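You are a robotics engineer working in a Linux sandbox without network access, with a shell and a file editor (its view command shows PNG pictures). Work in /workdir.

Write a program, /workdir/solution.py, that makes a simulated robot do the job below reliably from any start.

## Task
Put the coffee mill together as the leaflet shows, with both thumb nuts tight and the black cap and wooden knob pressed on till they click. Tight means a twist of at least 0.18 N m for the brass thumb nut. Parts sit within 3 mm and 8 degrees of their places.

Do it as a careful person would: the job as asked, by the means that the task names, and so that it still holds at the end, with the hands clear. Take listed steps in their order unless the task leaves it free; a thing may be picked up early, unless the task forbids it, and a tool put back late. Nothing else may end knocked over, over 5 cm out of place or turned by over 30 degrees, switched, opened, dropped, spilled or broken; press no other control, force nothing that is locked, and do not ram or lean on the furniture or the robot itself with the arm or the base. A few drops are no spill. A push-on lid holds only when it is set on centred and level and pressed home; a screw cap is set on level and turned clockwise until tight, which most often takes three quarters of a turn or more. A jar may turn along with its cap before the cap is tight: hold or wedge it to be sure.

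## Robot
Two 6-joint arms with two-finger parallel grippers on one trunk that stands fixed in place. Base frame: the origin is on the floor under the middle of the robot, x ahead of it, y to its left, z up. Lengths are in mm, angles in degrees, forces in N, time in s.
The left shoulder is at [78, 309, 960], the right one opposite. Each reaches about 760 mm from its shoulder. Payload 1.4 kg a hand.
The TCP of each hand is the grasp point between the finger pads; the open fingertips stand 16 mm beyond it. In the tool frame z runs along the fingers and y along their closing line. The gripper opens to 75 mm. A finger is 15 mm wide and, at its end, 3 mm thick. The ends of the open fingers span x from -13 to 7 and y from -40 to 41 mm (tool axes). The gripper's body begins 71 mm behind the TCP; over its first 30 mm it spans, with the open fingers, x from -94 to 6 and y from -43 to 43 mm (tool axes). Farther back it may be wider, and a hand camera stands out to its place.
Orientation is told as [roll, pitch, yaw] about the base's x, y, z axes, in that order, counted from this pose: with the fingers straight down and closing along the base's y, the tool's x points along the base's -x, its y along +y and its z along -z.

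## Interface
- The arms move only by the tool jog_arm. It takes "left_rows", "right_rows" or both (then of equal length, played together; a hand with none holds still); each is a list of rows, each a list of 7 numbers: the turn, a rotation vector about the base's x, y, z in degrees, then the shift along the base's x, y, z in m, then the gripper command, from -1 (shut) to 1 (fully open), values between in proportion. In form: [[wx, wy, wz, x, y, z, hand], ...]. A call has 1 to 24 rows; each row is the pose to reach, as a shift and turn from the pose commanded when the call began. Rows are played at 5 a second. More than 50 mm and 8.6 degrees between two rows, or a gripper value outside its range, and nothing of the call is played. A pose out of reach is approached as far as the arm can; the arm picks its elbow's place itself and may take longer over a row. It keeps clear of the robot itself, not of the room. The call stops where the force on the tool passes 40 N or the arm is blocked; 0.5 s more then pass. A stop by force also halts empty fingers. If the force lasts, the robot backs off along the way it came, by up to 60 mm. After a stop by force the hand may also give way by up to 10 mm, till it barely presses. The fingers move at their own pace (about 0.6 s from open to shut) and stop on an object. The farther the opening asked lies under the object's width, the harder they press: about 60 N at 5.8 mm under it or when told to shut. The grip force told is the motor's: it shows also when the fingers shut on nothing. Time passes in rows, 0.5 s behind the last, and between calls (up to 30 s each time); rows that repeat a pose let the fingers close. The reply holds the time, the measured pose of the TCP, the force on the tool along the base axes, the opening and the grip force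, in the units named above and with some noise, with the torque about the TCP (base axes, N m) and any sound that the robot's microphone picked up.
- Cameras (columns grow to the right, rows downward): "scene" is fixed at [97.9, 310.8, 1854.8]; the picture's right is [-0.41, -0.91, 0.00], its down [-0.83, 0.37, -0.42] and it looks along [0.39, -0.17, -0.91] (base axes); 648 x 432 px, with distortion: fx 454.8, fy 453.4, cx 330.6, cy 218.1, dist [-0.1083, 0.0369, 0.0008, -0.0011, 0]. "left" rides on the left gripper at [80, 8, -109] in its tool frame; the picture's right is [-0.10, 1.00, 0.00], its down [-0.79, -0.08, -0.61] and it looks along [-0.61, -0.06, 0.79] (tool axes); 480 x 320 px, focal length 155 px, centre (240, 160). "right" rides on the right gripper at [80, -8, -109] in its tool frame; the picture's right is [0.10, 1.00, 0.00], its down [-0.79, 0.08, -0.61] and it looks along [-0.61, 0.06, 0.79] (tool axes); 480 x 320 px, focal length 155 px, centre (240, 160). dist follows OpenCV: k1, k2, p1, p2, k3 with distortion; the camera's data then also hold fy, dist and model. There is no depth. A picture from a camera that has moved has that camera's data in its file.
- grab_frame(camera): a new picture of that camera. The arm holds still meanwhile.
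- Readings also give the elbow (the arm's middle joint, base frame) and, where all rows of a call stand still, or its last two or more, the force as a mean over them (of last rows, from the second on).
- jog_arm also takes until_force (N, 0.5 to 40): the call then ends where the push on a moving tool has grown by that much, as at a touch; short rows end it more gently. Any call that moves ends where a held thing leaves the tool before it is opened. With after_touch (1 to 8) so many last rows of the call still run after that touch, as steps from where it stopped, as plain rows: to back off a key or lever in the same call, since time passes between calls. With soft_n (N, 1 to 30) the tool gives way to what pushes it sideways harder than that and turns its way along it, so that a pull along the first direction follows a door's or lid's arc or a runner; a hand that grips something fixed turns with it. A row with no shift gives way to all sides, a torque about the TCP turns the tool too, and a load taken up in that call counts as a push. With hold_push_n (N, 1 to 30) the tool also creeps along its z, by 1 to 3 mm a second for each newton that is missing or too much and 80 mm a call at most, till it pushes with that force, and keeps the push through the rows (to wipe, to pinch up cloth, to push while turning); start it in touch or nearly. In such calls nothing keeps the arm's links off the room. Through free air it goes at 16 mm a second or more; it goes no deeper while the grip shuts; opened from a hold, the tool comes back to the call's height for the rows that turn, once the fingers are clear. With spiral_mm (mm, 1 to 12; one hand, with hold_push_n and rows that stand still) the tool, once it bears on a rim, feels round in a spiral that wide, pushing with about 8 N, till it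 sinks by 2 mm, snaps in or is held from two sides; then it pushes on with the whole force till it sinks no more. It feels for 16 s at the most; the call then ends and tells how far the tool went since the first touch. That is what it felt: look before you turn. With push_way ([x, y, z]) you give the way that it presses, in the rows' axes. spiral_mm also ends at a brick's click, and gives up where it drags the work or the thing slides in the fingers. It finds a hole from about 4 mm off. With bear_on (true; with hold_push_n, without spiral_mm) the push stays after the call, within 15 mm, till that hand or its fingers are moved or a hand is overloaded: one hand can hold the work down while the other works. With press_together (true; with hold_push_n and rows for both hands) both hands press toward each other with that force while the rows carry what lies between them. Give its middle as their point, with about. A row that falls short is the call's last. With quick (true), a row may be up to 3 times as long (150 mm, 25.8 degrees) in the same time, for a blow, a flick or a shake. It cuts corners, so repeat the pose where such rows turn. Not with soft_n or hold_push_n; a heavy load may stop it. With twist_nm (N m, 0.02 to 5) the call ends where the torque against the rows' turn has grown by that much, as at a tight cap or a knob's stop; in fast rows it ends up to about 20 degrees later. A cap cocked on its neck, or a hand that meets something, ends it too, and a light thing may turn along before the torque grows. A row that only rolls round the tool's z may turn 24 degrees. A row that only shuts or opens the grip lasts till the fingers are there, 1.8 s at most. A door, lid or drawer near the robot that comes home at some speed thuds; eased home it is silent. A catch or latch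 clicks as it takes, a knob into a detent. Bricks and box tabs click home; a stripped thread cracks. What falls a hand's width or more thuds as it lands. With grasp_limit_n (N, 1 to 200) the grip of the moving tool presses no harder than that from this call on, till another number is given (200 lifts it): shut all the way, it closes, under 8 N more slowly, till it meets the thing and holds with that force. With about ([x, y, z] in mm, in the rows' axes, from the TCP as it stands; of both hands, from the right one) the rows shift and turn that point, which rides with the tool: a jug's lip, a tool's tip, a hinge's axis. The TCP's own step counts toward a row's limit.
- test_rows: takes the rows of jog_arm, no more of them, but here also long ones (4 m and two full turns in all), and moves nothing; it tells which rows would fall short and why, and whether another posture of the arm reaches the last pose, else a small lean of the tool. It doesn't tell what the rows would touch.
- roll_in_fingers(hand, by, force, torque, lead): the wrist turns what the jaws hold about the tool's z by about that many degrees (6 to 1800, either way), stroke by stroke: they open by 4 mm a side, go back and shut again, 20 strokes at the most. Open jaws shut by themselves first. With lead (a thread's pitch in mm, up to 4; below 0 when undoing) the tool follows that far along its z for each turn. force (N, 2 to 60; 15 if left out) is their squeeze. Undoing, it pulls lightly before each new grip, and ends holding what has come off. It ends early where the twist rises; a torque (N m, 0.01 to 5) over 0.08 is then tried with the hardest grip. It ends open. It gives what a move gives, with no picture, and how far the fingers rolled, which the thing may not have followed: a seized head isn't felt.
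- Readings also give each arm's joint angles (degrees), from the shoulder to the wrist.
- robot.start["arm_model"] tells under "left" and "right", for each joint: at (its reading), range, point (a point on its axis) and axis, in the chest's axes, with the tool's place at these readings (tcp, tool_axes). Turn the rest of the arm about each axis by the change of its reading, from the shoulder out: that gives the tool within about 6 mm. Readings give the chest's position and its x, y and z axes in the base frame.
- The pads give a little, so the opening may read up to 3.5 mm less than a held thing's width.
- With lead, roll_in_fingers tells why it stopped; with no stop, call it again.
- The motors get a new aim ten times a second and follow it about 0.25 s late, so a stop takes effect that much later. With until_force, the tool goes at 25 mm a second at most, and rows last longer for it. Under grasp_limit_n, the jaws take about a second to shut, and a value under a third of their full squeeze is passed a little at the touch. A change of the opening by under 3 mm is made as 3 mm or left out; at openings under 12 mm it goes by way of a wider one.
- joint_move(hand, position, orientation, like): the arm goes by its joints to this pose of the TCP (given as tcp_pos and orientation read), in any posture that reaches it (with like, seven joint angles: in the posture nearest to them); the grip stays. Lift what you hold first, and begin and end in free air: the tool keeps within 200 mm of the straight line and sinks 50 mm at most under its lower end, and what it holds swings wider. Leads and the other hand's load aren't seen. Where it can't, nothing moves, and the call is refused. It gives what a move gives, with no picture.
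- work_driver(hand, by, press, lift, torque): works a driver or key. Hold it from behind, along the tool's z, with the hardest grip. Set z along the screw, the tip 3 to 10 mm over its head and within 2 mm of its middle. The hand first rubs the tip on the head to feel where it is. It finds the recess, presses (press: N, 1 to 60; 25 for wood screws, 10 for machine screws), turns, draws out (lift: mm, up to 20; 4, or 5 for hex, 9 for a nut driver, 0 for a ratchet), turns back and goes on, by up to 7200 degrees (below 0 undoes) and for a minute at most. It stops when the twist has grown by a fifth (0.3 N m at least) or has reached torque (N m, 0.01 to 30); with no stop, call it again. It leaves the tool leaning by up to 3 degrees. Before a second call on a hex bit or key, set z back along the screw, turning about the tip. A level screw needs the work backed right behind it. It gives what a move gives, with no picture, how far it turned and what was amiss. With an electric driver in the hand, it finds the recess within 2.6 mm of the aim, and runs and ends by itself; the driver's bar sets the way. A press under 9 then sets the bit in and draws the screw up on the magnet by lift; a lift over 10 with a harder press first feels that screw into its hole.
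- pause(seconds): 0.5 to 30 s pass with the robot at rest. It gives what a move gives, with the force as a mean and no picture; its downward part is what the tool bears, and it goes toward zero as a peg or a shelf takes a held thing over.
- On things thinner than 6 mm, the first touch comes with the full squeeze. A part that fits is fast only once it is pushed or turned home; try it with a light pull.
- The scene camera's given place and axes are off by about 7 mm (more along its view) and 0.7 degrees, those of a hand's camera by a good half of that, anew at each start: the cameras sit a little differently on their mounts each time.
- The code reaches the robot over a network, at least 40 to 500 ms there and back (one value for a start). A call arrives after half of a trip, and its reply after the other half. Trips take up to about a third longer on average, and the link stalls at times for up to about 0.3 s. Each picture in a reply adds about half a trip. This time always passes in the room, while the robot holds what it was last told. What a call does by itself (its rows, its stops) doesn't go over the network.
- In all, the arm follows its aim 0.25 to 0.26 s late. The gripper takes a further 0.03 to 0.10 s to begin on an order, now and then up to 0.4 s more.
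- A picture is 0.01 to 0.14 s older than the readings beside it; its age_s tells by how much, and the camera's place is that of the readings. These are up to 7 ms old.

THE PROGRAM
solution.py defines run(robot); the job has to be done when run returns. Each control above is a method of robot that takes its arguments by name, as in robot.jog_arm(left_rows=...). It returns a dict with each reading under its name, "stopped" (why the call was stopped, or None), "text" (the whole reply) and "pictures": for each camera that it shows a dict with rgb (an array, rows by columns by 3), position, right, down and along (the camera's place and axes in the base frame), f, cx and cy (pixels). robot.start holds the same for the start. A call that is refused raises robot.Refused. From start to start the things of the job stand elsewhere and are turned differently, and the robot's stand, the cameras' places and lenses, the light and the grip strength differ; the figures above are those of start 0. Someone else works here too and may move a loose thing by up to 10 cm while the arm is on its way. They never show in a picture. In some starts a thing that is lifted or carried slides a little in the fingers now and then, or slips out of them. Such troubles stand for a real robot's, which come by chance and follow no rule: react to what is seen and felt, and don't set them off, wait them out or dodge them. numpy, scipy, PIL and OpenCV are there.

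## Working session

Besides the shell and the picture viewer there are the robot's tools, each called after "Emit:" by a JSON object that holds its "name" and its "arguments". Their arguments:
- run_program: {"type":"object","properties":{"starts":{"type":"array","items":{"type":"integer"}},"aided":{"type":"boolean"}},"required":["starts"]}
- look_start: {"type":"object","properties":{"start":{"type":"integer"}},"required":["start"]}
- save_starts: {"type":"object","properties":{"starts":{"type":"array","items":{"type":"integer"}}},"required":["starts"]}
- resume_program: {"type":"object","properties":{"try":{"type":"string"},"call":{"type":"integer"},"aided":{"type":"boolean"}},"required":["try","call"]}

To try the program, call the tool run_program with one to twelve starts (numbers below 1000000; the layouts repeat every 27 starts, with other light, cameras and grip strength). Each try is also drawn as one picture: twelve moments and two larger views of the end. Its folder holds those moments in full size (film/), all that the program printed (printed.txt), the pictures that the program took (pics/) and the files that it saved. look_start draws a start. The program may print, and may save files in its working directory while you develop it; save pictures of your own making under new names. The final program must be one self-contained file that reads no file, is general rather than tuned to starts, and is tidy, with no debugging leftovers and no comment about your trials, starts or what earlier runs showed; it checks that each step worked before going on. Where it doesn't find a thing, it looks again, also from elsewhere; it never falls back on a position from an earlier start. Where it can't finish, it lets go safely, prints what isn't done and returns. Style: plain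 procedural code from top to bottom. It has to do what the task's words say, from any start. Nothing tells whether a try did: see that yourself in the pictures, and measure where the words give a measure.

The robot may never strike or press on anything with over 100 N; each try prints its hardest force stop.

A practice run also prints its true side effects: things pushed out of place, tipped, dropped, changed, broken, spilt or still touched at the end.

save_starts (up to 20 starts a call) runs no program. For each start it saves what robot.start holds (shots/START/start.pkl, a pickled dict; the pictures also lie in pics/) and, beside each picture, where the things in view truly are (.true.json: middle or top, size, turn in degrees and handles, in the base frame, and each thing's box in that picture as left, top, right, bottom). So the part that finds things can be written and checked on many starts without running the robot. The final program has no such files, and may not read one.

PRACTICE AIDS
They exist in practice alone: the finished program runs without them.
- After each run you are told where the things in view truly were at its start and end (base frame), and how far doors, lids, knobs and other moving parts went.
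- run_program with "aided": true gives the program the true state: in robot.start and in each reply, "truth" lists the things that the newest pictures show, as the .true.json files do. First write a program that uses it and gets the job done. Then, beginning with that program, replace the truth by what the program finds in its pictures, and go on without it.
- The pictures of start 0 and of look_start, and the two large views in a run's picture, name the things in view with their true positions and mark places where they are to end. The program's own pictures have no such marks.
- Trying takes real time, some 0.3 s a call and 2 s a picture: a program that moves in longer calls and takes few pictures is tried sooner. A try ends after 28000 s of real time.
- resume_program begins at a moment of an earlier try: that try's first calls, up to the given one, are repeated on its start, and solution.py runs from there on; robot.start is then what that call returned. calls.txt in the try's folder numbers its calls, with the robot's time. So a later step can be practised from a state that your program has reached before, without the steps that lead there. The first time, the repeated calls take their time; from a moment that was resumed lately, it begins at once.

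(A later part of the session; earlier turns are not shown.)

```bash
cd /workdir && ls && ls src && wc -l src/*.py && cat mk.sh o.sh && cat src/a_base.py src/b_shapes.py
```

```text
ba.py
dims.py
lay.py
mk.sh
mont.py
o.sh
off.py
pics
runs
shots
solution.py
src
start0
t1.py
t2.py
t3.py
t4.py
t5.py
t6.py
t7.py
t8.py
v
a_base.py
b_shapes.py
c_motion.py
d_vision.py
dev.py
e_survey.py
ex1.py
ex2.py
ex3.py
ex4.py
ex5.py
f_find.py
g_plan.py
h_handle.py
i_steps.py
kin0.py
vis0.py
  220 src/a_base.py
  144 src/b_shapes.py
  249 src/c_motion.py
  210 src/d_vision.py
   56 src/dev.py
  177 src/e_survey.py
   29 src/ex1.py
   15 src/ex2.py
    7 src/ex3.py
   17 src/ex4.py
   15 src/ex5.py
  168 src/f_find.py
  112 src/g_plan.py
  209 src/h_handle.py
  133 src/i_steps.py
   59 src/kin0.py
   86 src/vis0.py
 1906 total
#!/bin/bash
cd /workdir; cat src/[a-k]_*.py src/dev.py src/$1.py > solution.py; python -m pyflakes solution.py 2>/dev/null | grep -v "unused\|redefinition" | head
#!/bin/bash
d=$(ls -d /workdir/runs/${1:-*} | tail -1); echo $d; grep -v "${2:-in hand\|recheck}" $d/out.txt | sed 's/  */ /g' | cut -c1-170
"""Put the coffee mill together in the order of its leaflet.

The arms first calibrate themselves on the mill's fixed body and survey the table. Each part is then
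found by fitting its outline to the hand cameras' pictures, lined up over its place under the eyes
of both hands, lowered, and checked. Lengths are in mm, angles in degrees, poses are 4x4 matrices.
"""
from itertools import product
from types import SimpleNamespace as Record

import cv2
import numpy as np
from scipy.optimize import least_squares
from scipy.spatial.transform import Rotation

HANDS = ("left", "right")
OTHER = {"left": "right", "right": "left"}
TABLE = 740.0
UP = np.array([0.0, 0.0, 1.0])
FINGERS_DOWN = np.diag([-1.0, 1.0, -1.0])

world = Record()
chance = np.random.default_rng(0)


class Trouble(Exception):
    """A step did not work out."""


# ---------------------------------------------------------------- geometry

def unit(v):
    return v / (np.linalg.norm(v, axis=-1, keepdims=True) + 1e-12)


def wrap(angle, period=360.0):
    return (angle + period / 2) % period - period / 2


def heading(v):
    return np.degrees(np.arctan2(v[..., 1], v[..., 0]))


def turn(vector):
    return Rotation.from_rotvec(vector, degrees=True).as_matrix()


def turn_vector(R):
    return Rotation.from_matrix(R).as_rotvec(degrees=True)


def about(axis, angle):
    """Rotation matrices about the x (0), y (1) or z (2) axis."""
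    a = np.radians(angle)
    i, j = (axis + 1) % 3, (axis + 2) % 3
    R = np.zeros(np.shape(a) + (3, 3))
    R[..., axis, axis] = 1
    R[..., i, i] = R[..., j, j] = np.cos(a)
    R[..., j, i], R[..., i, j] = np.sin(a), -np.sin(a)
    return R


def pose(R, p=(0, 0, 0)):
    T = np.zeros(np.broadcast_shapes(np.shape(R)[:-2], np.shape(p)[:-1]) + (4, 4))
    T[..., :3, :3], T[..., :3, 3], T[..., 3, 3] = R, p, 1
    return T


def shift(p):
    return pose(np.eye(3), p)


def raised(T, height):
    return shift(np.multiply.outer(height, UP)) @ T


def inverse(T):
    return np.linalg.inv(T)


def apply(T, points):
    """Points (n, 3) under poses (..., 4, 4) give (..., n, 3); one point gives (..., 3)."""
    points = np.asarray(points, float)
    if points.ndim == 1:
        return T[..., :3, :3] @ points + T[..., :3, 3]
    return points @ np.swapaxes(T[..., :3, :3], -1, -2) + T[..., None, :3, 3]


def nudged(T, step):
    """T turned about its own origin by step[:3] and shifted by step[3:], in base axes."""
    return pose(turn(step[..., :3]) @ T[:3, :3], T[:3, 3] + step[..., 3:])


def difference(T, origin):
    turned = turn_vector(T[..., :3, :3] @ np.swapaxes(origin[..., :3, :3], -1, -2))
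    return np.concatenate([turned, T[..., :3, 3] - origin[..., :3, 3]], -1)


def lean(T):
    return np.degrees(np.arccos(np.clip(T[..., 2, 2], -1, 1)))


def pointing(azimuth, tilt):
    """Tool axes with a level closing line, the fingers tilted from straight down toward azimuth."""
    return about(2, azimuth) @ about(1, -np.asarray(tilt)) @ FINGERS_DOWN


def grid(*axes):
    return np.array(list(product(*axes)), float)


# ---------------------------------------------------------------- arm model

SHOULDER = {"left": np.array([60.0, 300.0, 960.0]), "right": np.array([60.0, -300.0, 960.0])}
LINKS = np.array([264.0, 252.24, 74.0])
SHOULDER_OUT, FOREARM_BEND = 20.0, 13.76
WRIST = np.array([-44.0, 0.0, -166.3])
JOINT_LOW = np.array([-100, -60, 18, -86, -80, -114])
JOINT_HIGH = np.array([100, 110, 168, 86, 80, 114])
JOINT_SIGNS = {"left": [-1, 1, 1, 1, 1, 1], "right": [1, 1, 1, 1, -1, -1]}
SAG = np.array([0, 0.042, 0.07, 0.3, 0.6, 0])
BACKLASH = np.array([0.14, 0.06, 0.02, 0.03, 0.1, 0.045])

# What calibration finds: joint zeros, turn and shift of the shoulder, shift of the tool, turn of the camera.
CAL_MEAN = np.array([-0.15, 0.37, -0.41, 0, 0, 0, 0, -0.5, 0, 0, 0, 0, -1.7, 0, -0.7, 0, 0.1, 0])
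CAL_SPREAD = np.array([0.45, 0.35, 0.4, 2.5, 2.5, 2.8, 0.25, 0.3, 0.1, 2, 2, 1, 0.4, 0.4, 0.7, 0.3, 0.3, 0.3])


def link_angles(q):
    return np.radians(np.cumsum(q[..., 1:4], -1) - [0, FOREARM_BEND, 0])


def link_ends(hand, q):
    """Elbow, wrist pitch joint and wrist centre."""
    a, swing = link_angles(q), np.radians(q[..., :1])
    out, up = SHOULDER_OUT + np.cumsum(LINKS * np.sin(a), -1), np.cumsum(LINKS * np.cos(a), -1)
    return SHOULDER[hand] + np.stack([out * np.cos(swing), out * np.sin(swing), up], -1)


def forward(hand, q):
    """Tool pose for the joints swing, shoulder, elbow, wrist pitch, wrist side and roll."""
    R = about(2, q[..., 0]) @ about(1, q[..., 1:4].sum(-1) - 180) @ about(0, q[..., 4])
    R = R @ about(2, q[..., 5]) @ FINGERS_DOWN
    return pose(R, link_ends(hand, q)[..., 2, :] - R @ WRIST)


def jacobian(hand, q, point=(0, 0, 0)):
    """Turn and shift of a point of the tool per degree of each joint."""
    return 100 * difference(forward(hand, q + 0.01 * np.eye(6)) @ shift(point), forward(hand, q) @ shift(point)).T


def joints(hand, T):
    """Joint angles for tool poses; out of reach the elbow comes out straight."""
    w = apply(T, WRIST) - SHOULDER[hand]
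    swing = heading(w)
    R = about(2, -swing) @ T[..., :3, :3] @ FINGERS_DOWN
    pitch = np.arctan2(R[..., 0, 2], R[..., 2, 2])
    side, roll = -np.arcsin(np.clip(R[..., 1, 2], -1, 1)), np.arctan2(R[..., 1, 0], R[..., 1, 1])
    upper, fore, wrist = LINKS
    out = np.hypot(w[..., 0], w[..., 1]) - SHOULDER_OUT + wrist * np.sin(pitch)
    up = w[..., 2] + wrist * np.cos(pitch)
    bend = np.arccos(np.clip((out ** 2 + up ** 2 - upper ** 2 - fore ** 2) / (2 * upper * fore), -1, 1))
    shoulder = np.arctan2(out, up) - np.arctan2(fore * np.sin(bend), upper + fore * np.cos(bend))
    elbow = bend + np.radians(FOREARM_BEND)
    return np.stack([swing, *np.degrees([shoulder, elbow, pitch + np.pi - shoulder - elbow, side, roll])], -1)


def joint_loads(q):
    """The torques (N m) that the arm's own weight puts on its joints."""
    a, side = link_angles(q), np.radians(q[..., 4])
    wrist = 0.6 * np.sin(a[..., 2]) * (1 + np.cos(side))
    elbow = wrist + 5.5 * np.sin(a[..., 1])
    shoulder = elbow + 9 * np.sin(a[..., 0])
    return np.stack([0 * side, shoulder, elbow, wrist, 0.6 * np.sin(side) * np.cos(a[..., 2]), 0 * side], -1)


def joint_error(cal, q, slack):
    """How far the links lie from the motors' readings."""
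    return cal[:6] - BACKLASH * slack + SAG * joint_loads(q)


def shoulder_error(hand, cal):
    return pose(turn(cal[6:9]), cal[9:12] + SHOULDER[hand]) @ shift(-SHOULDER[hand])


def true_pose(hand, cal, q, slack):
    return shoulder_error(hand, cal) @ forward(hand, q + joint_error(cal, q, slack)) @ shift(cal[12:15])


def motor_angles(hand, T, slack=0.0):
    """The readings at which the tool truly stands at T."""
    cal = world.arm[hand].cal
    q = joints(hand, inverse(shoulder_error(hand, cal)) @ T @ shift(-cal[12:15]))
    return q - joint_error(cal, q - cal[:6], slack)


def joint_room(hand, T):
    """Degrees left to the nearest joint limit; negative where T is out of reach."""
    q = motor_angles(hand, T)
    return np.minimum(q - JOINT_LOW, JOINT_HIGH - q).min(-1)


def tool(hand):
    arm = world.arm[hand]
    return true_pose(hand, arm.cal, arm.q, arm.slack)


def read_pose(reply, hand):
    R = Rotation.from_euler("xyz", reply[hand + "_orientation"], degrees=True).as_matrix()
    return pose(R @ FINGERS_DOWN, reply[hand + "_tcp_pos"])


def read_joints(reply, hand):
    """Joint angles from the pose and the angles read together, which evens out their rounding."""
    T = read_pose(reply, hand)
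    q = joints(hand, T)
    told = (np.delete(reply[hand + "_joint angles"], 2) - [0, 0, 0, 0, 90, 0]) * JOINT_SIGNS[hand]
    J = jacobian(hand, q)
    return q + np.linalg.solve(J.T @ J + np.eye(6), told - q)


# ---------------------------------------------------------------- shapes of the things

def line(a, b, step=2.0):
    """Edge samples: rows of a point and the piece of edge that it stands for."""
    a, b = np.asarray(a, float), np.asarray(b, float)
    n = max(1, round(np.linalg.norm(b - a) / step))
    return np.c_[a + np.outer((np.arange(n) + 0.5) / n, b - a), np.tile((b - a) / n, (n, 1))]


def polygon(corners, step=2.0):
    return np.vstack([line(a, b, step) for a, b in zip(corners, [*corners[1:], corners[0]])])


def circle(radius, centre, R=np.eye(3), step=2.0):
    n = int(2 * np.pi * radius / step) + 6
    spokes = R @ about(2, np.arange(n) * 360 / n)
    return np.c_[centre + radius * spokes[:, :, 0], spokes[:, :, 1] * 2 * np.pi * radius / n]


def hexagon(flats, z):
    return polygon(about(2, np.arange(6) * 60.0) @ [flats / 3 ** 0.5, 0, z], 1.2)


def shape(turned=(), boxes=(), marks=(), step=2.0):
    """A thing made of turned profiles (x, y, [(radius, z), ...]), boxes and lines on its faces."""
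    edges, cones = list(marks), []
    for x, y, profile in turned:
        profile = np.array(profile, float)
        way = unit(np.diff(profile, axis=0))
        sharp = np.r_[True, (way[1:] * way[:-1]).sum(1) < 0.8, True]
        cones += [[x, y, *a, *b] for a, b in zip(profile, profile[1:])]
        edges += [circle(r, [x, y, z], step=step) for r, z in profile[sharp] if r > 0]
    for x0, x1, y0, y1, z0, z1 in boxes:
        corners = [(x0, y0), (x1, y0), (x1, y1), (x0, y1)]
        edges += [polygon([(*c, z) for c in corners], step) for z in (z0, z1)]
        edges += [line((*c, z0), (*c, z1), step) for c in corners]
    edges, cones = np.vstack(edges), np.reshape(cones, (-1, 6))
    middle = (edges[:, :3].min(0) + edges[:, :3].max(0)) / 2
    return Record(edges=edges, cones=cones, walls=cones[cones[:, 5] > cones[:, 3] + 1.5],
                  boxes=np.reshape(boxes, (-1, 3, 2)).astype(float), middle=middle,
                  radius=np.linalg.norm(edges[:, :3] - middle, axis=1).max())


BODY_TOP, STUD_Y, STUD_TOP, CRANK_ARM = 77.0, 74.0, 102.5, 95.0
SHAPES = {
    "body": shape(
        [(0, y, [(3.2, BODY_TOP), (3.2, STUD_TOP), (0, STUD_TOP)]) for y in (STUD_Y, -STUD_Y)],
        [(-55.8, 55.8, -114.9, 114.9, 0, 8.2), (-48.8, 48.8, -93.8, 93.8, 53.5, BODY_TOP),
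         (-44.6, 44.6, 29.3, 89.7, 8.2, 53.5), (-44.6, 44.6, -89.7, -29.3, 8.2, 53.5)],
        [circle(25.6, [0, 0, BODY_TOP]), polygon(grid((-48.8, 48.8), (-93.8, 93.8), [59])[[0, 1, 3, 2]], 3),
         polygon([(-45, -37, 21.6), (-45, -83.3, 21.6), (-45, -83.3, 42.1), (-45, -37, 42.1)], 3)]
        + [circle(5.2, [x, y, 9.7]) for x, y in product((-42.9, 42.9), (-103.8, 103.8))], step=3),
    "table": shape([], [(-250, 150, -600, 600, -0.5, 0)], step=12),
    "leaflet": shape([], [(0, 1, -210, 210, 0, 307)], step=6),
    "drawer": shape(
        [], [(-39.5, 39.5, -27.4, 27.4, 0, 39.7), (-46.6, -40, -27.7, 27.7, 0, 41.5)],
        [polygon([(x, y, 39.7) for x, y in ((-36.2, -24.2), (36.2, -24.2), (36.2, 24.2), (-36.2, 24.2))])]
        + [circle(8.5, [x, 0, 22], about(1, 90)) for x in (-57.7, -64.7)]),
    "ring": shape([(0, 0, [(24.9, 0), (24.9, 17.3), (20.8, 17.3), (18.4, 9)])]),
    "spindle": shape([(0, 0, [(0, 0), (16.5, 0), (8.4, 21), (5.7, 21), (5.7, 79.5), (4.2, 79.5),
                              (4.2, 118), (3.4, 118), (3.4, 130.7), (0, 130.7)])]),
    "hopper": shape(
        [(0, 0, [(22.4, 4), (39.9, 35.5), (39.9, 45.5), (36.7, 45.5), (36.7, 36), (19, 4)]),
         (0, 0, [(13.5, 26), (13.5, 36.7), (9.3, 36.7)])],
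        [(-87.9, 87.9, -27.8, 27.8, 0, 4)],
        [circle(3.8, [x, 0, 4]) for x in (STUD_Y, -STUD_Y)]
        + [line([14 * s, y, 36.7], [34 * s, y, 36.7]) for s, y in product((1, -1), (3.9, -3.9))]),
    "nut": shape([(0, 0, [(0, 0), (8.8, 0), (8.8, 5.7), (14.7, 5.7), (14.7, 17.6), (0, 17.6)])],
                 marks=[circle(3, [0, 0, 17.6])]),
    "bush": shape([(0, 0, [(0, 0), (8.9, 0), (8.9, 12), (13.2, 12), (13.2, 17.7), (0, 17.7)])],
                  marks=[circle(6.3, [0, 0, 17.7])]),
    "lid": shape([(0, 0, [(0, 0), (35, 0), (35, 5), (39.8, 5), (39.8, 8), (14.8, 8.4), (14.8, 22.5), (0, 22.5)])],
                 marks=[circle(7.1, [0, 0, 22.5])]),
    "dial": shape([(0, 0, [(0, 0), (23.7, 0), (23.7, 8.1), (11.9, 8.1), (11.9, 17.5), (0, 17.5)])],
                  marks=[circle(4.5, [0, 0, 17.5])]),
    "crank": shape([(0, 0, [(0, 0), (12.8, 0), (12.8, 16.7), (0, 16.7)]),
                    (CRANK_ARM, 0, [(3.9, 5), (3.9, 28.8), (0, 29.3)])],
                   [(10, 103.5, -7.8, 7.8, 0, 5)], [circle(4.6, [0, 0, 16.7])]),
    "cap": shape([(0, 0, [(0, 0), (12.8, 0), (12.8, 15), (10.8, 19), (0, 19)])]),
    "knob": shape([(0, 0, [(0, 0), (13.9, 0.4), (13.9, 35.4), (11.6, 39.1), (0, 39.1)])],
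                  marks=[circle(4.2, [0, 0, 0])]),
}


def thing(name, kind, T, state="loose"):
    """state is one of fixed, loose, held and fitted."""
    return Record(name=name, kind=kind, shape=SHAPES[kind], T=T, state=state)


def outline(form, eye):
    """Edge samples of a shape together with its silhouette as seen from eye."""
    edges = [form.edges]
    for x, y, r0, z0, r1, z1 in form.walls:
        cosine = (r0 + (r1 - r0) * (eye[2] - z0) / (z1 - z0)) / (np.hypot(eye[0] - x, eye[1] - y) + 1e-9)
        if abs(cosine) < 1:
            for a in np.arctan2(eye[1] - y, eye[0] - x) + np.array([1, -1]) * np.arccos(cosine):
                edges.append(line(*[[x + r * np.cos(a), y + r * np.sin(a), z] for r, z in ((r0, z0), (r1, z1))]))
    return np.vstack(edges)


def hidden_by(item, points, eye):
    """Which points have the item between themselves and the eye."""
    to_item, form = inverse(item.T), item.shape
    P = apply(to_item, points)
    D = apply(to_item, eye) - P
    far = np.linalg.norm(D, axis=1, keepdims=True)
    D = D / far + 1e-9
    near = np.linalg.norm(np.cross(form.middle - P, D), axis=1) < form.radius + 1
    if not near.any():
        return near
    P, D, far = P[near], D[near], far[near]
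    hit = np.zeros(len(P), bool)
    for box in form.boxes:
        t = (box - P[:, :, None]) / D[:, :, None]
        enter, leave = t.min(2).max(1), t.max(2).min(1)
        hit |= (leave > enter + 0.2) & (leave > 1) & (enter < far[:, 0])
    x, y, r0, z0, r1, z1 = form.cones.T
    height = np.where(z1 == z0, 1e-3, z1 - z0)
    px, py, pz, slope = P[:, :1] - x, P[:, 1:2] - y, P[:, 2:] - z0, (r1 - r0) / height
    r, dr = r0 + slope * pz, slope * D[:, 2:]
    a, b = D[:, :1] ** 2 + D[:, 1:2] ** 2 - dr ** 2, px * D[:, :1] + py * D[:, 1:2] - r * dr
    root = b * b - a * (px ** 2 + py ** 2 - r ** 2)
    for sign in (1, -1):
        t = (sign * np.sqrt(np.abs(root)) - b) / a
        along = (pz + t * D[:, 2:]) / height
        hit |= ((root > 0) & (t > 1) & (t < far) & (along >= 0) & (along <= 1)).any(1)
    near[near] = hit
    return near


def distance_to(item, points):
    """Distance of points (..., 3) from an item, whose hollows count as filled."""
    to_item, form = inverse(item.T), item.shape
    local = points @ to_item[:3, :3].T + to_item[:3, 3]
    distance = np.linalg.norm(local - form.middle, axis=-1) - form.radius
    near = distance < 70
    P = local[near]
    beyond = [np.maximum(box[:, 0] - P, P - box[:, 1]) for box in form.boxes]
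    beyond += [np.c_[np.hypot(P[:, 0] - x, P[:, 1] - y) - np.interp(P[:, 2], (z0, z1), (r0, r1)),
                     np.maximum(z0 - P[:, 2], P[:, 2] - z1)] for x, y, r0, z0, r1, z1 in form.walls]
    distance[near] = np.min([np.linalg.norm(np.maximum(b, 0), axis=1) + np.minimum(b.max(1), 0) for b in beyond], 0)
    return distance
```

```bash
cd /workdir && cat src/c_motion.py
```

```text
# ---------------------------------------------------------------- keeping clear

# Balls (x, y, z, radius) in the tool frame that cover one finger and the rest of the hand.
FINGER_BALLS = np.array([
    (5.5, 1.2, 13.5, 2), (-1, 1.2, 13.5, 2), (5, 2, 6, 2.5), (-8, 2, 6, 2.5), (-1, 2, 4, 2.5),
    (4.5, 2.5, -2, 3), (-14, 2.5, -2, 3), (-5, 3, -5, 3), (4, 3.5, -12, 4), (-20, 3.5, -12, 4),
    (-8, 4, -16, 5), (2, 6, -24, 6), (-26, 5, -24, 6), (0, 9, -37, 9), (-17, 8, -33, 9), (-35, 7, -38, 9),
    (-3, 13, -57, 14), (-26, 12, -54, 14), (-50, 10, -54, 12), (-70, 10, -62, 11), (-86, 10, -66, 10)])
HAND_BALLS = np.array(
    [(x, y, -83, 17) for x, y in product((-8, -32, -56, -80), (-29, 0, 29))]
    + [(-44, 0, z, 34) for z in (-110, -140, -175)]
    + [(-80, 0, -110, 20), (10, 0, -128, 9), (35, 0, -126, 9), (60, 0, -124, 9)])
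PAD = np.array([1.5, 0.0, 6.0])
CAMERA_BALL = {"left": (88, 9, -122, 14), "right": (88, -9, -122, 14)}


def block(T, *box):
    return Record(shape=shape(boxes=[box], step=20), T=T)


def balls(hand, T, opening, load=None):
    """Centres and radii of balls round the forearm, the hand and its load (part, pose in the tool)."""
    finger = FINGER_BALLS + [0, opening / 2, 0, 0]
    finger[:, 3] -= np.clip(7 + finger[:, 2] / 5, 0, 9)  # The fingertips may come closer to things than the rest.
    local = np.vstack([finger, finger * [1, -1, 1, 1], HAND_BALLS, CAMERA_BALL[hand]])
    if load:
        points = apply(load[1], outline(load[0].shape, np.array([1e3, 0, 0]))[::5, :3])
        local = np.vstack([local, np.c_[points, np.zeros(len(points))]])
    q = joints(hand, T)
    elbow, pitch_joint, wrist = np.moveaxis(link_ends(hand, q), -2, 0)
    motor = wrist + 62 * (about(2, q[..., 0]) @ about(1, q[..., 1:4].sum(-1) - 180))[..., 0]
    links = np.stack([motor] + [pitch_joint + k * (elbow - pitch_joint) for k in (0, 0.2, 0.4, 0.7)], -2)
    return np.concatenate([apply(T, local[:, :3]), links], -2), np.r_[local[:, 3], [42] * 5]


def clearance(hand, T, opening, load=None, ignore=(), other_arm=True):
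    """Least distance between the arm at poses T and everything known in the room."""
    centres, radii = balls(hand, T, opening, load)
    gaps = [distance_to(item, centres) - (6 if item.kind == "leaflet" else 0) for item in world.things.values()
            if item.state != "held" and item.name not in ignore]
    gaps += [distance_to(item, centres) for item in world.room.values()]
    gap = (np.min(gaps + [centres[..., 2] - TABLE], 0) - radii).min(-1)
    if other_arm:
        other = world.arm[OTHER[hand]]
        for centre, radius in zip(*balls(OTHER[hand], tool(OTHER[hand]), other.opening)):
            gap = np.minimum(gap, (np.linalg.norm(centres - centre, axis=-1) - radii).min(-1) - radius - 15)
        if other.load:
            gap = np.minimum(gap, (distance_to(other.load[0], centres) - radii).min(-1) - 10)
    return gap


# ---------------------------------------------------------------- moving

STIFFNESS = np.radians([80, 80, 80, 10, 5, 5])  # N m for each degree between command and joint.

# Friction holds a joint back by so many degrees, and by so many more for each N m of load.
FRICTION = np.array([[0.25, 0.28, 0.3, 0.5, 0.53, 0.55], [0, 0.098, 0.085, 0.45, 0.42, 0]])

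# Learned while moving: each joint's share of that friction, its uncompensated share of load, and the weight held.
DRAG_MEAN = np.r_[[1.0] * 6, 0, -0.035, -0.025, -0.022, -0.07, 0, 0.8]
DRAG_SPREAD = np.r_[[0.25] * 6, [0.02] * 6, 1.2]
LAG_SCATTER = np.array([0.2, 0.25, 0.3, 0.2, 0.13, 0.13])

# A pulse moves a joint by the gain times what it has beyond the friction, give or take the scatter.
PULSE_GAIN = np.array([0.25, 0.6, 0.5, 0.4, 0.3, 0.3])
PULSE_SCATTER = np.array([0.05, 0.15, 0.15, 0.05, 0.05, 0.1])


def take_readings(reply):
    world.reply = reply
    for hand, arm in world.arm.items():
        q = read_joints(reply, hand)
        arm.slack = np.clip(arm.slack + (q - arm.q) / 0.2, -1, 1)
        arm.q, arm.width = q, reply[hand + "_gripper_width"]
        if arm.load:
            arm.load[0].T = tool(hand) @ arm.load[1]


def hold_still(hand):
    """Command the pose that the arm is at, so that the commanded pose is known again."""
    position, orientation = (world.reply[hand + key] for key in ("_tcp_pos", "_orientation"))
    world.arm[hand].command = world.arm[hand].q
    take_readings(world.robot.joint_move(hand=hand, position=position, orientation=orientation))


def play(hand, commands, **options):
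    """Send joint commands as rows, splitting steps that are too long for one row."""
    arm = world.arm[hand]
    steps = [arm.command]
    for q in commands:
        step = difference(forward(hand, q), forward(hand, steps[-1]))
        pieces = int(max(np.linalg.norm(step[:3]) / 8, np.linalg.norm(step[3:]) / 46)) + 1
        steps += list(np.linspace(steps[-1], q, pieces + 1)[1:])
    for first in range(1, len(steps), 24):
        batch, origin = steps[first:first + 24], forward(hand, arm.command)
        rows = [[*(difference(forward(hand, q), origin) / [1, 1, 1, 1e3, 1e3, 1e3]).tolist(),
                 float(np.clip(arm.opening / 37.5 - 1, -1, 1))] for q in batch]
        take_readings(world.robot.jog_arm(**{hand + "_rows": rows}, **options))
        arm.command = batch[-1]
        reason = world.reply["stopped"] or "".join(str(v) for key, v in world.reply.items() if "out of reach" in key)
        if reason:
            hold_still(hand)
            raise Trouble(f"the {hand} arm was stopped: {reason}")


def strain(hand, q, force, torque=(0, 0, 0), point=PAD):
    """How far beyond q to command the joints for a point of the tool to exert a force (N) and a torque (N m)."""
    return jacobian(hand, q, point).T @ np.r_[torque, np.degrees(force) / 1000] / STIFFNESS


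def lag_terms(hand, q, way):
    """The matrix that turns the arm's drag into how far its joints, moving in these ways, trail their commands."""
    load, loads = world.arm[hand].load, joint_loads(q)
    carried = strain(hand, q, UP, point=apply(load[1], load[0].shape.middle)) if load else np.zeros(6)
    return np.c_[np.diag(way * (FRICTION[0] + FRICTION[1] * np.abs(loads))), np.diag(loads / STIFFNESS), carried]


def command_for(hand, q, way=0):
    return q + lag_terms(hand, q, way) @ world.arm[hand].drag


def at_rest(hand):
    """The command under which the arm stays where it is and presses on nothing."""
    return command_for(hand, world.arm[hand].q)


def learn_drag(hand):
    """Refine the drag by the lag at the end of a move through free air."""
    arm = world.arm[hand]
    terms = lag_terms(hand, arm.q, arm.way)
    for j in np.flatnonzero(arm.way):
        surprise, reach = arm.command[j] - arm.q[j] - terms[j] @ arm.drag, arm.drag_doubt @ terms[j]
        gain = reach / max(terms[j] @ reach + LAG_SCATTER[j] ** 2, surprise ** 2 / 4)
        arm.drag, arm.drag_doubt = arm.drag + gain * surprise, arm.drag_doubt - np.outer(gain, reach)


def set_fingers(hand, opening, force=200):
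    if world.arm[hand].opening == 0:
        play(hand, [at_rest(hand)])
    world.arm[hand].opening = opening
    play(hand, [at_rest(hand)] * 4, grasp_limit_n=force)


def follow(hand, poses, rest=2, push=0.0):
    """Lead the tool through true poses, commanding each joint ahead by what friction holds back."""
    arm = world.arm[hand]
    wanted = motor_angles(hand, np.asarray(poses))
    way, commands = np.zeros(6), []
    for q, step in zip(wanted, np.diff(np.vstack([arm.q - BACKLASH * arm.slack, wanted]), axis=0)):
        way = np.clip(way + step / 0.25, -1, 1)
        commands.append(command_for(hand, q + BACKLASH * way, way) + strain(hand, q, -push * UP))
    before = np.vstack([arm.q, wanted])[-8:]
    play(hand, commands + commands[-1:] * rest)
    arm.way = np.trunc(way) * (way * step > 0.05) * ((way * (arm.q - before)).max(0) > 0.5)


def pulse(hand, change, J):
    """Move the fewest joints that give a small change, by a short pulse that avoids their stick-slip."""
    arm, J = world.arm[hand], J * grid(*[(0, 1)] * 6)[1:, None]
    steps = np.linalg.pinv(J, 1e-2) @ change
    miss = (((J @ steps[..., None])[..., 0] - change) ** 2).sum(1)
    miss += ((J * (PULSE_SCATTER + 0.2 * np.abs(steps[:, None]))) ** 2).sum((1, 2))
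    step = np.clip(steps[miss.argmin()], -1, 1).round(3)
    way, link = np.sign(step), arm.q - BACKLASH * arm.slack
    side = (way > 0).astype(int), np.arange(6)
    start = np.where(way == 0, arm.q, link + 2 * BACKLASH * way)
    beyond = way * arm.pulse[side] + np.tanh(2 * step) / 2 / PULSE_GAIN + step * np.abs(step) / 2
    play(hand, [command_for(hand, start, 1.2 * way) + beyond, command_for(hand, start) + np.clip(step, -0.3, 0.3)])
    made = arm.q - BACKLASH * arm.slack - link
    PULSES.append((hand, step, made, arm.pulse[side], arm.q))
    stuck = way * made < 0.02 * way ** 2
    arm.pulse[side] += np.clip(0.4 * way * (step - made) / PULSE_GAIN, -0.25, 0.15) + 0.1 * stuck
    arm.pulse = np.clip(arm.pulse, -0.7, 1.2)


def settle(hand, T, point=PAD, gauge=np.diag([0.9, 0.9, 0.9, 1.2, 1.2, 1.2])):
    """Bring the tool to rest at T; gauge turns the miss at one of its points into shares of what is allowed."""
    world.arm[hand].pulse *= 0.6
    for _ in range(10):
        miss = gauge @ difference(T @ shift(point), tool(hand) @ shift(point))
        if np.abs(miss).max() < 1:
            break
        pulse(hand, miss, gauge @ jacobian(hand, world.arm[hand].q, point))


def straight(start, end, step=30.0):
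    change = difference(end, start)
    n = int(max(np.linalg.norm(change[:3]) / 7, np.linalg.norm(change[3:]) / step)) + 1
    return nudged(start, np.outer(np.arange(1, n + 1) / n, change))


def glide(hand, end, step=6.0):
    follow(hand, straight(tool(hand), end, step))


def swing(hand, start, end):
    """Poses from start to end on an arc about the shoulder."""
    frames = [pose(about(2, heading(T[:3, 3] - SHOULDER[hand])), SHOULDER[hand]) for T in (start, end)]
    a, b = inverse(frames[0]) @ start, inverse(frames[1]) @ end
    roll = [joints(hand, T)[5] for T in (start, end)]
    a, b = a @ pose(about(2, roll[0])), b @ pose(about(2, roll[1]))
    change, sweep = difference(b, a), difference(frames[1], frames[0])
    n = int(max(np.linalg.norm(change[:3]) / 6, np.linalg.norm(change[3:]) / 30, abs(sweep[2]) / 3.5,
                abs(roll[1] - roll[0]) / 7)) + 1
    k = np.arange(1, n + 1) / n
    spin = pose(about(2, -roll[0] - k * (roll[1] - roll[0])))
    return nudged(frames[0], np.outer(k, sweep)) @ nudged(a, np.outer(k, change)) @ spin


def route(hand, end):
    """The lowest path to end that stays in reach and clear of everything, or None."""
    arm, start = world.arm[hand], tool(hand)
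    opening = max(arm.opening, arm.width)
    ends = np.array([start, end])
    at_ends = clearance(hand, ends, opening, arm.load)
    least_room = min(0, joint_room(hand, ends).min()) - 1
    for inward, height in product((0, 50, 110, 180), (0, 820, 860, 900, 940, 980, 1020, 1060)):
        vias = []
        for T in ends:
            out = (T[:3, 3] - SHOULDER[hand]) * [1, 1, 0]
            back = np.clip(np.linalg.norm(out) - 280, 0, inward)
            vias.append(shift(max(height - T[2, 3], 0) * UP - back * unit(out)) @ T)
        path = np.concatenate([straight(start, vias[0]), swing(hand, *vias), straight(vias[1], end)])
        if joint_room(hand, path).min() < least_room:
            continue
        from_ends = np.linalg.norm(path[:, None, :3, 3] - ends[:, :3, 3], axis=2)
        needed = np.minimum((at_ends - 2 + 0.12 * from_ends).min(1), 22)
        if np.all(clearance(hand, path, opening, arm.load) > needed):
            return path
    return None


def travel(hand, *ends):
    """Go to the first of the poses to which there is a clear way."""
    for end in ends:
        path = route(hand, end)
        if path is not None:
            follow(hand, path, rest=3)
            return learn_drag(hand)
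    raise Trouble(f"the {hand} arm has no clear way")


def park(hand):
    azimuth = 25 if hand == "left" else -25
    T = pose(pointing(azimuth, 10), SHOULDER[hand] + about(2, azimuth) @ [250, 0, 30])
    if np.abs(difference(T, tool(hand))).max() > 15:
        travel(hand, T)
```

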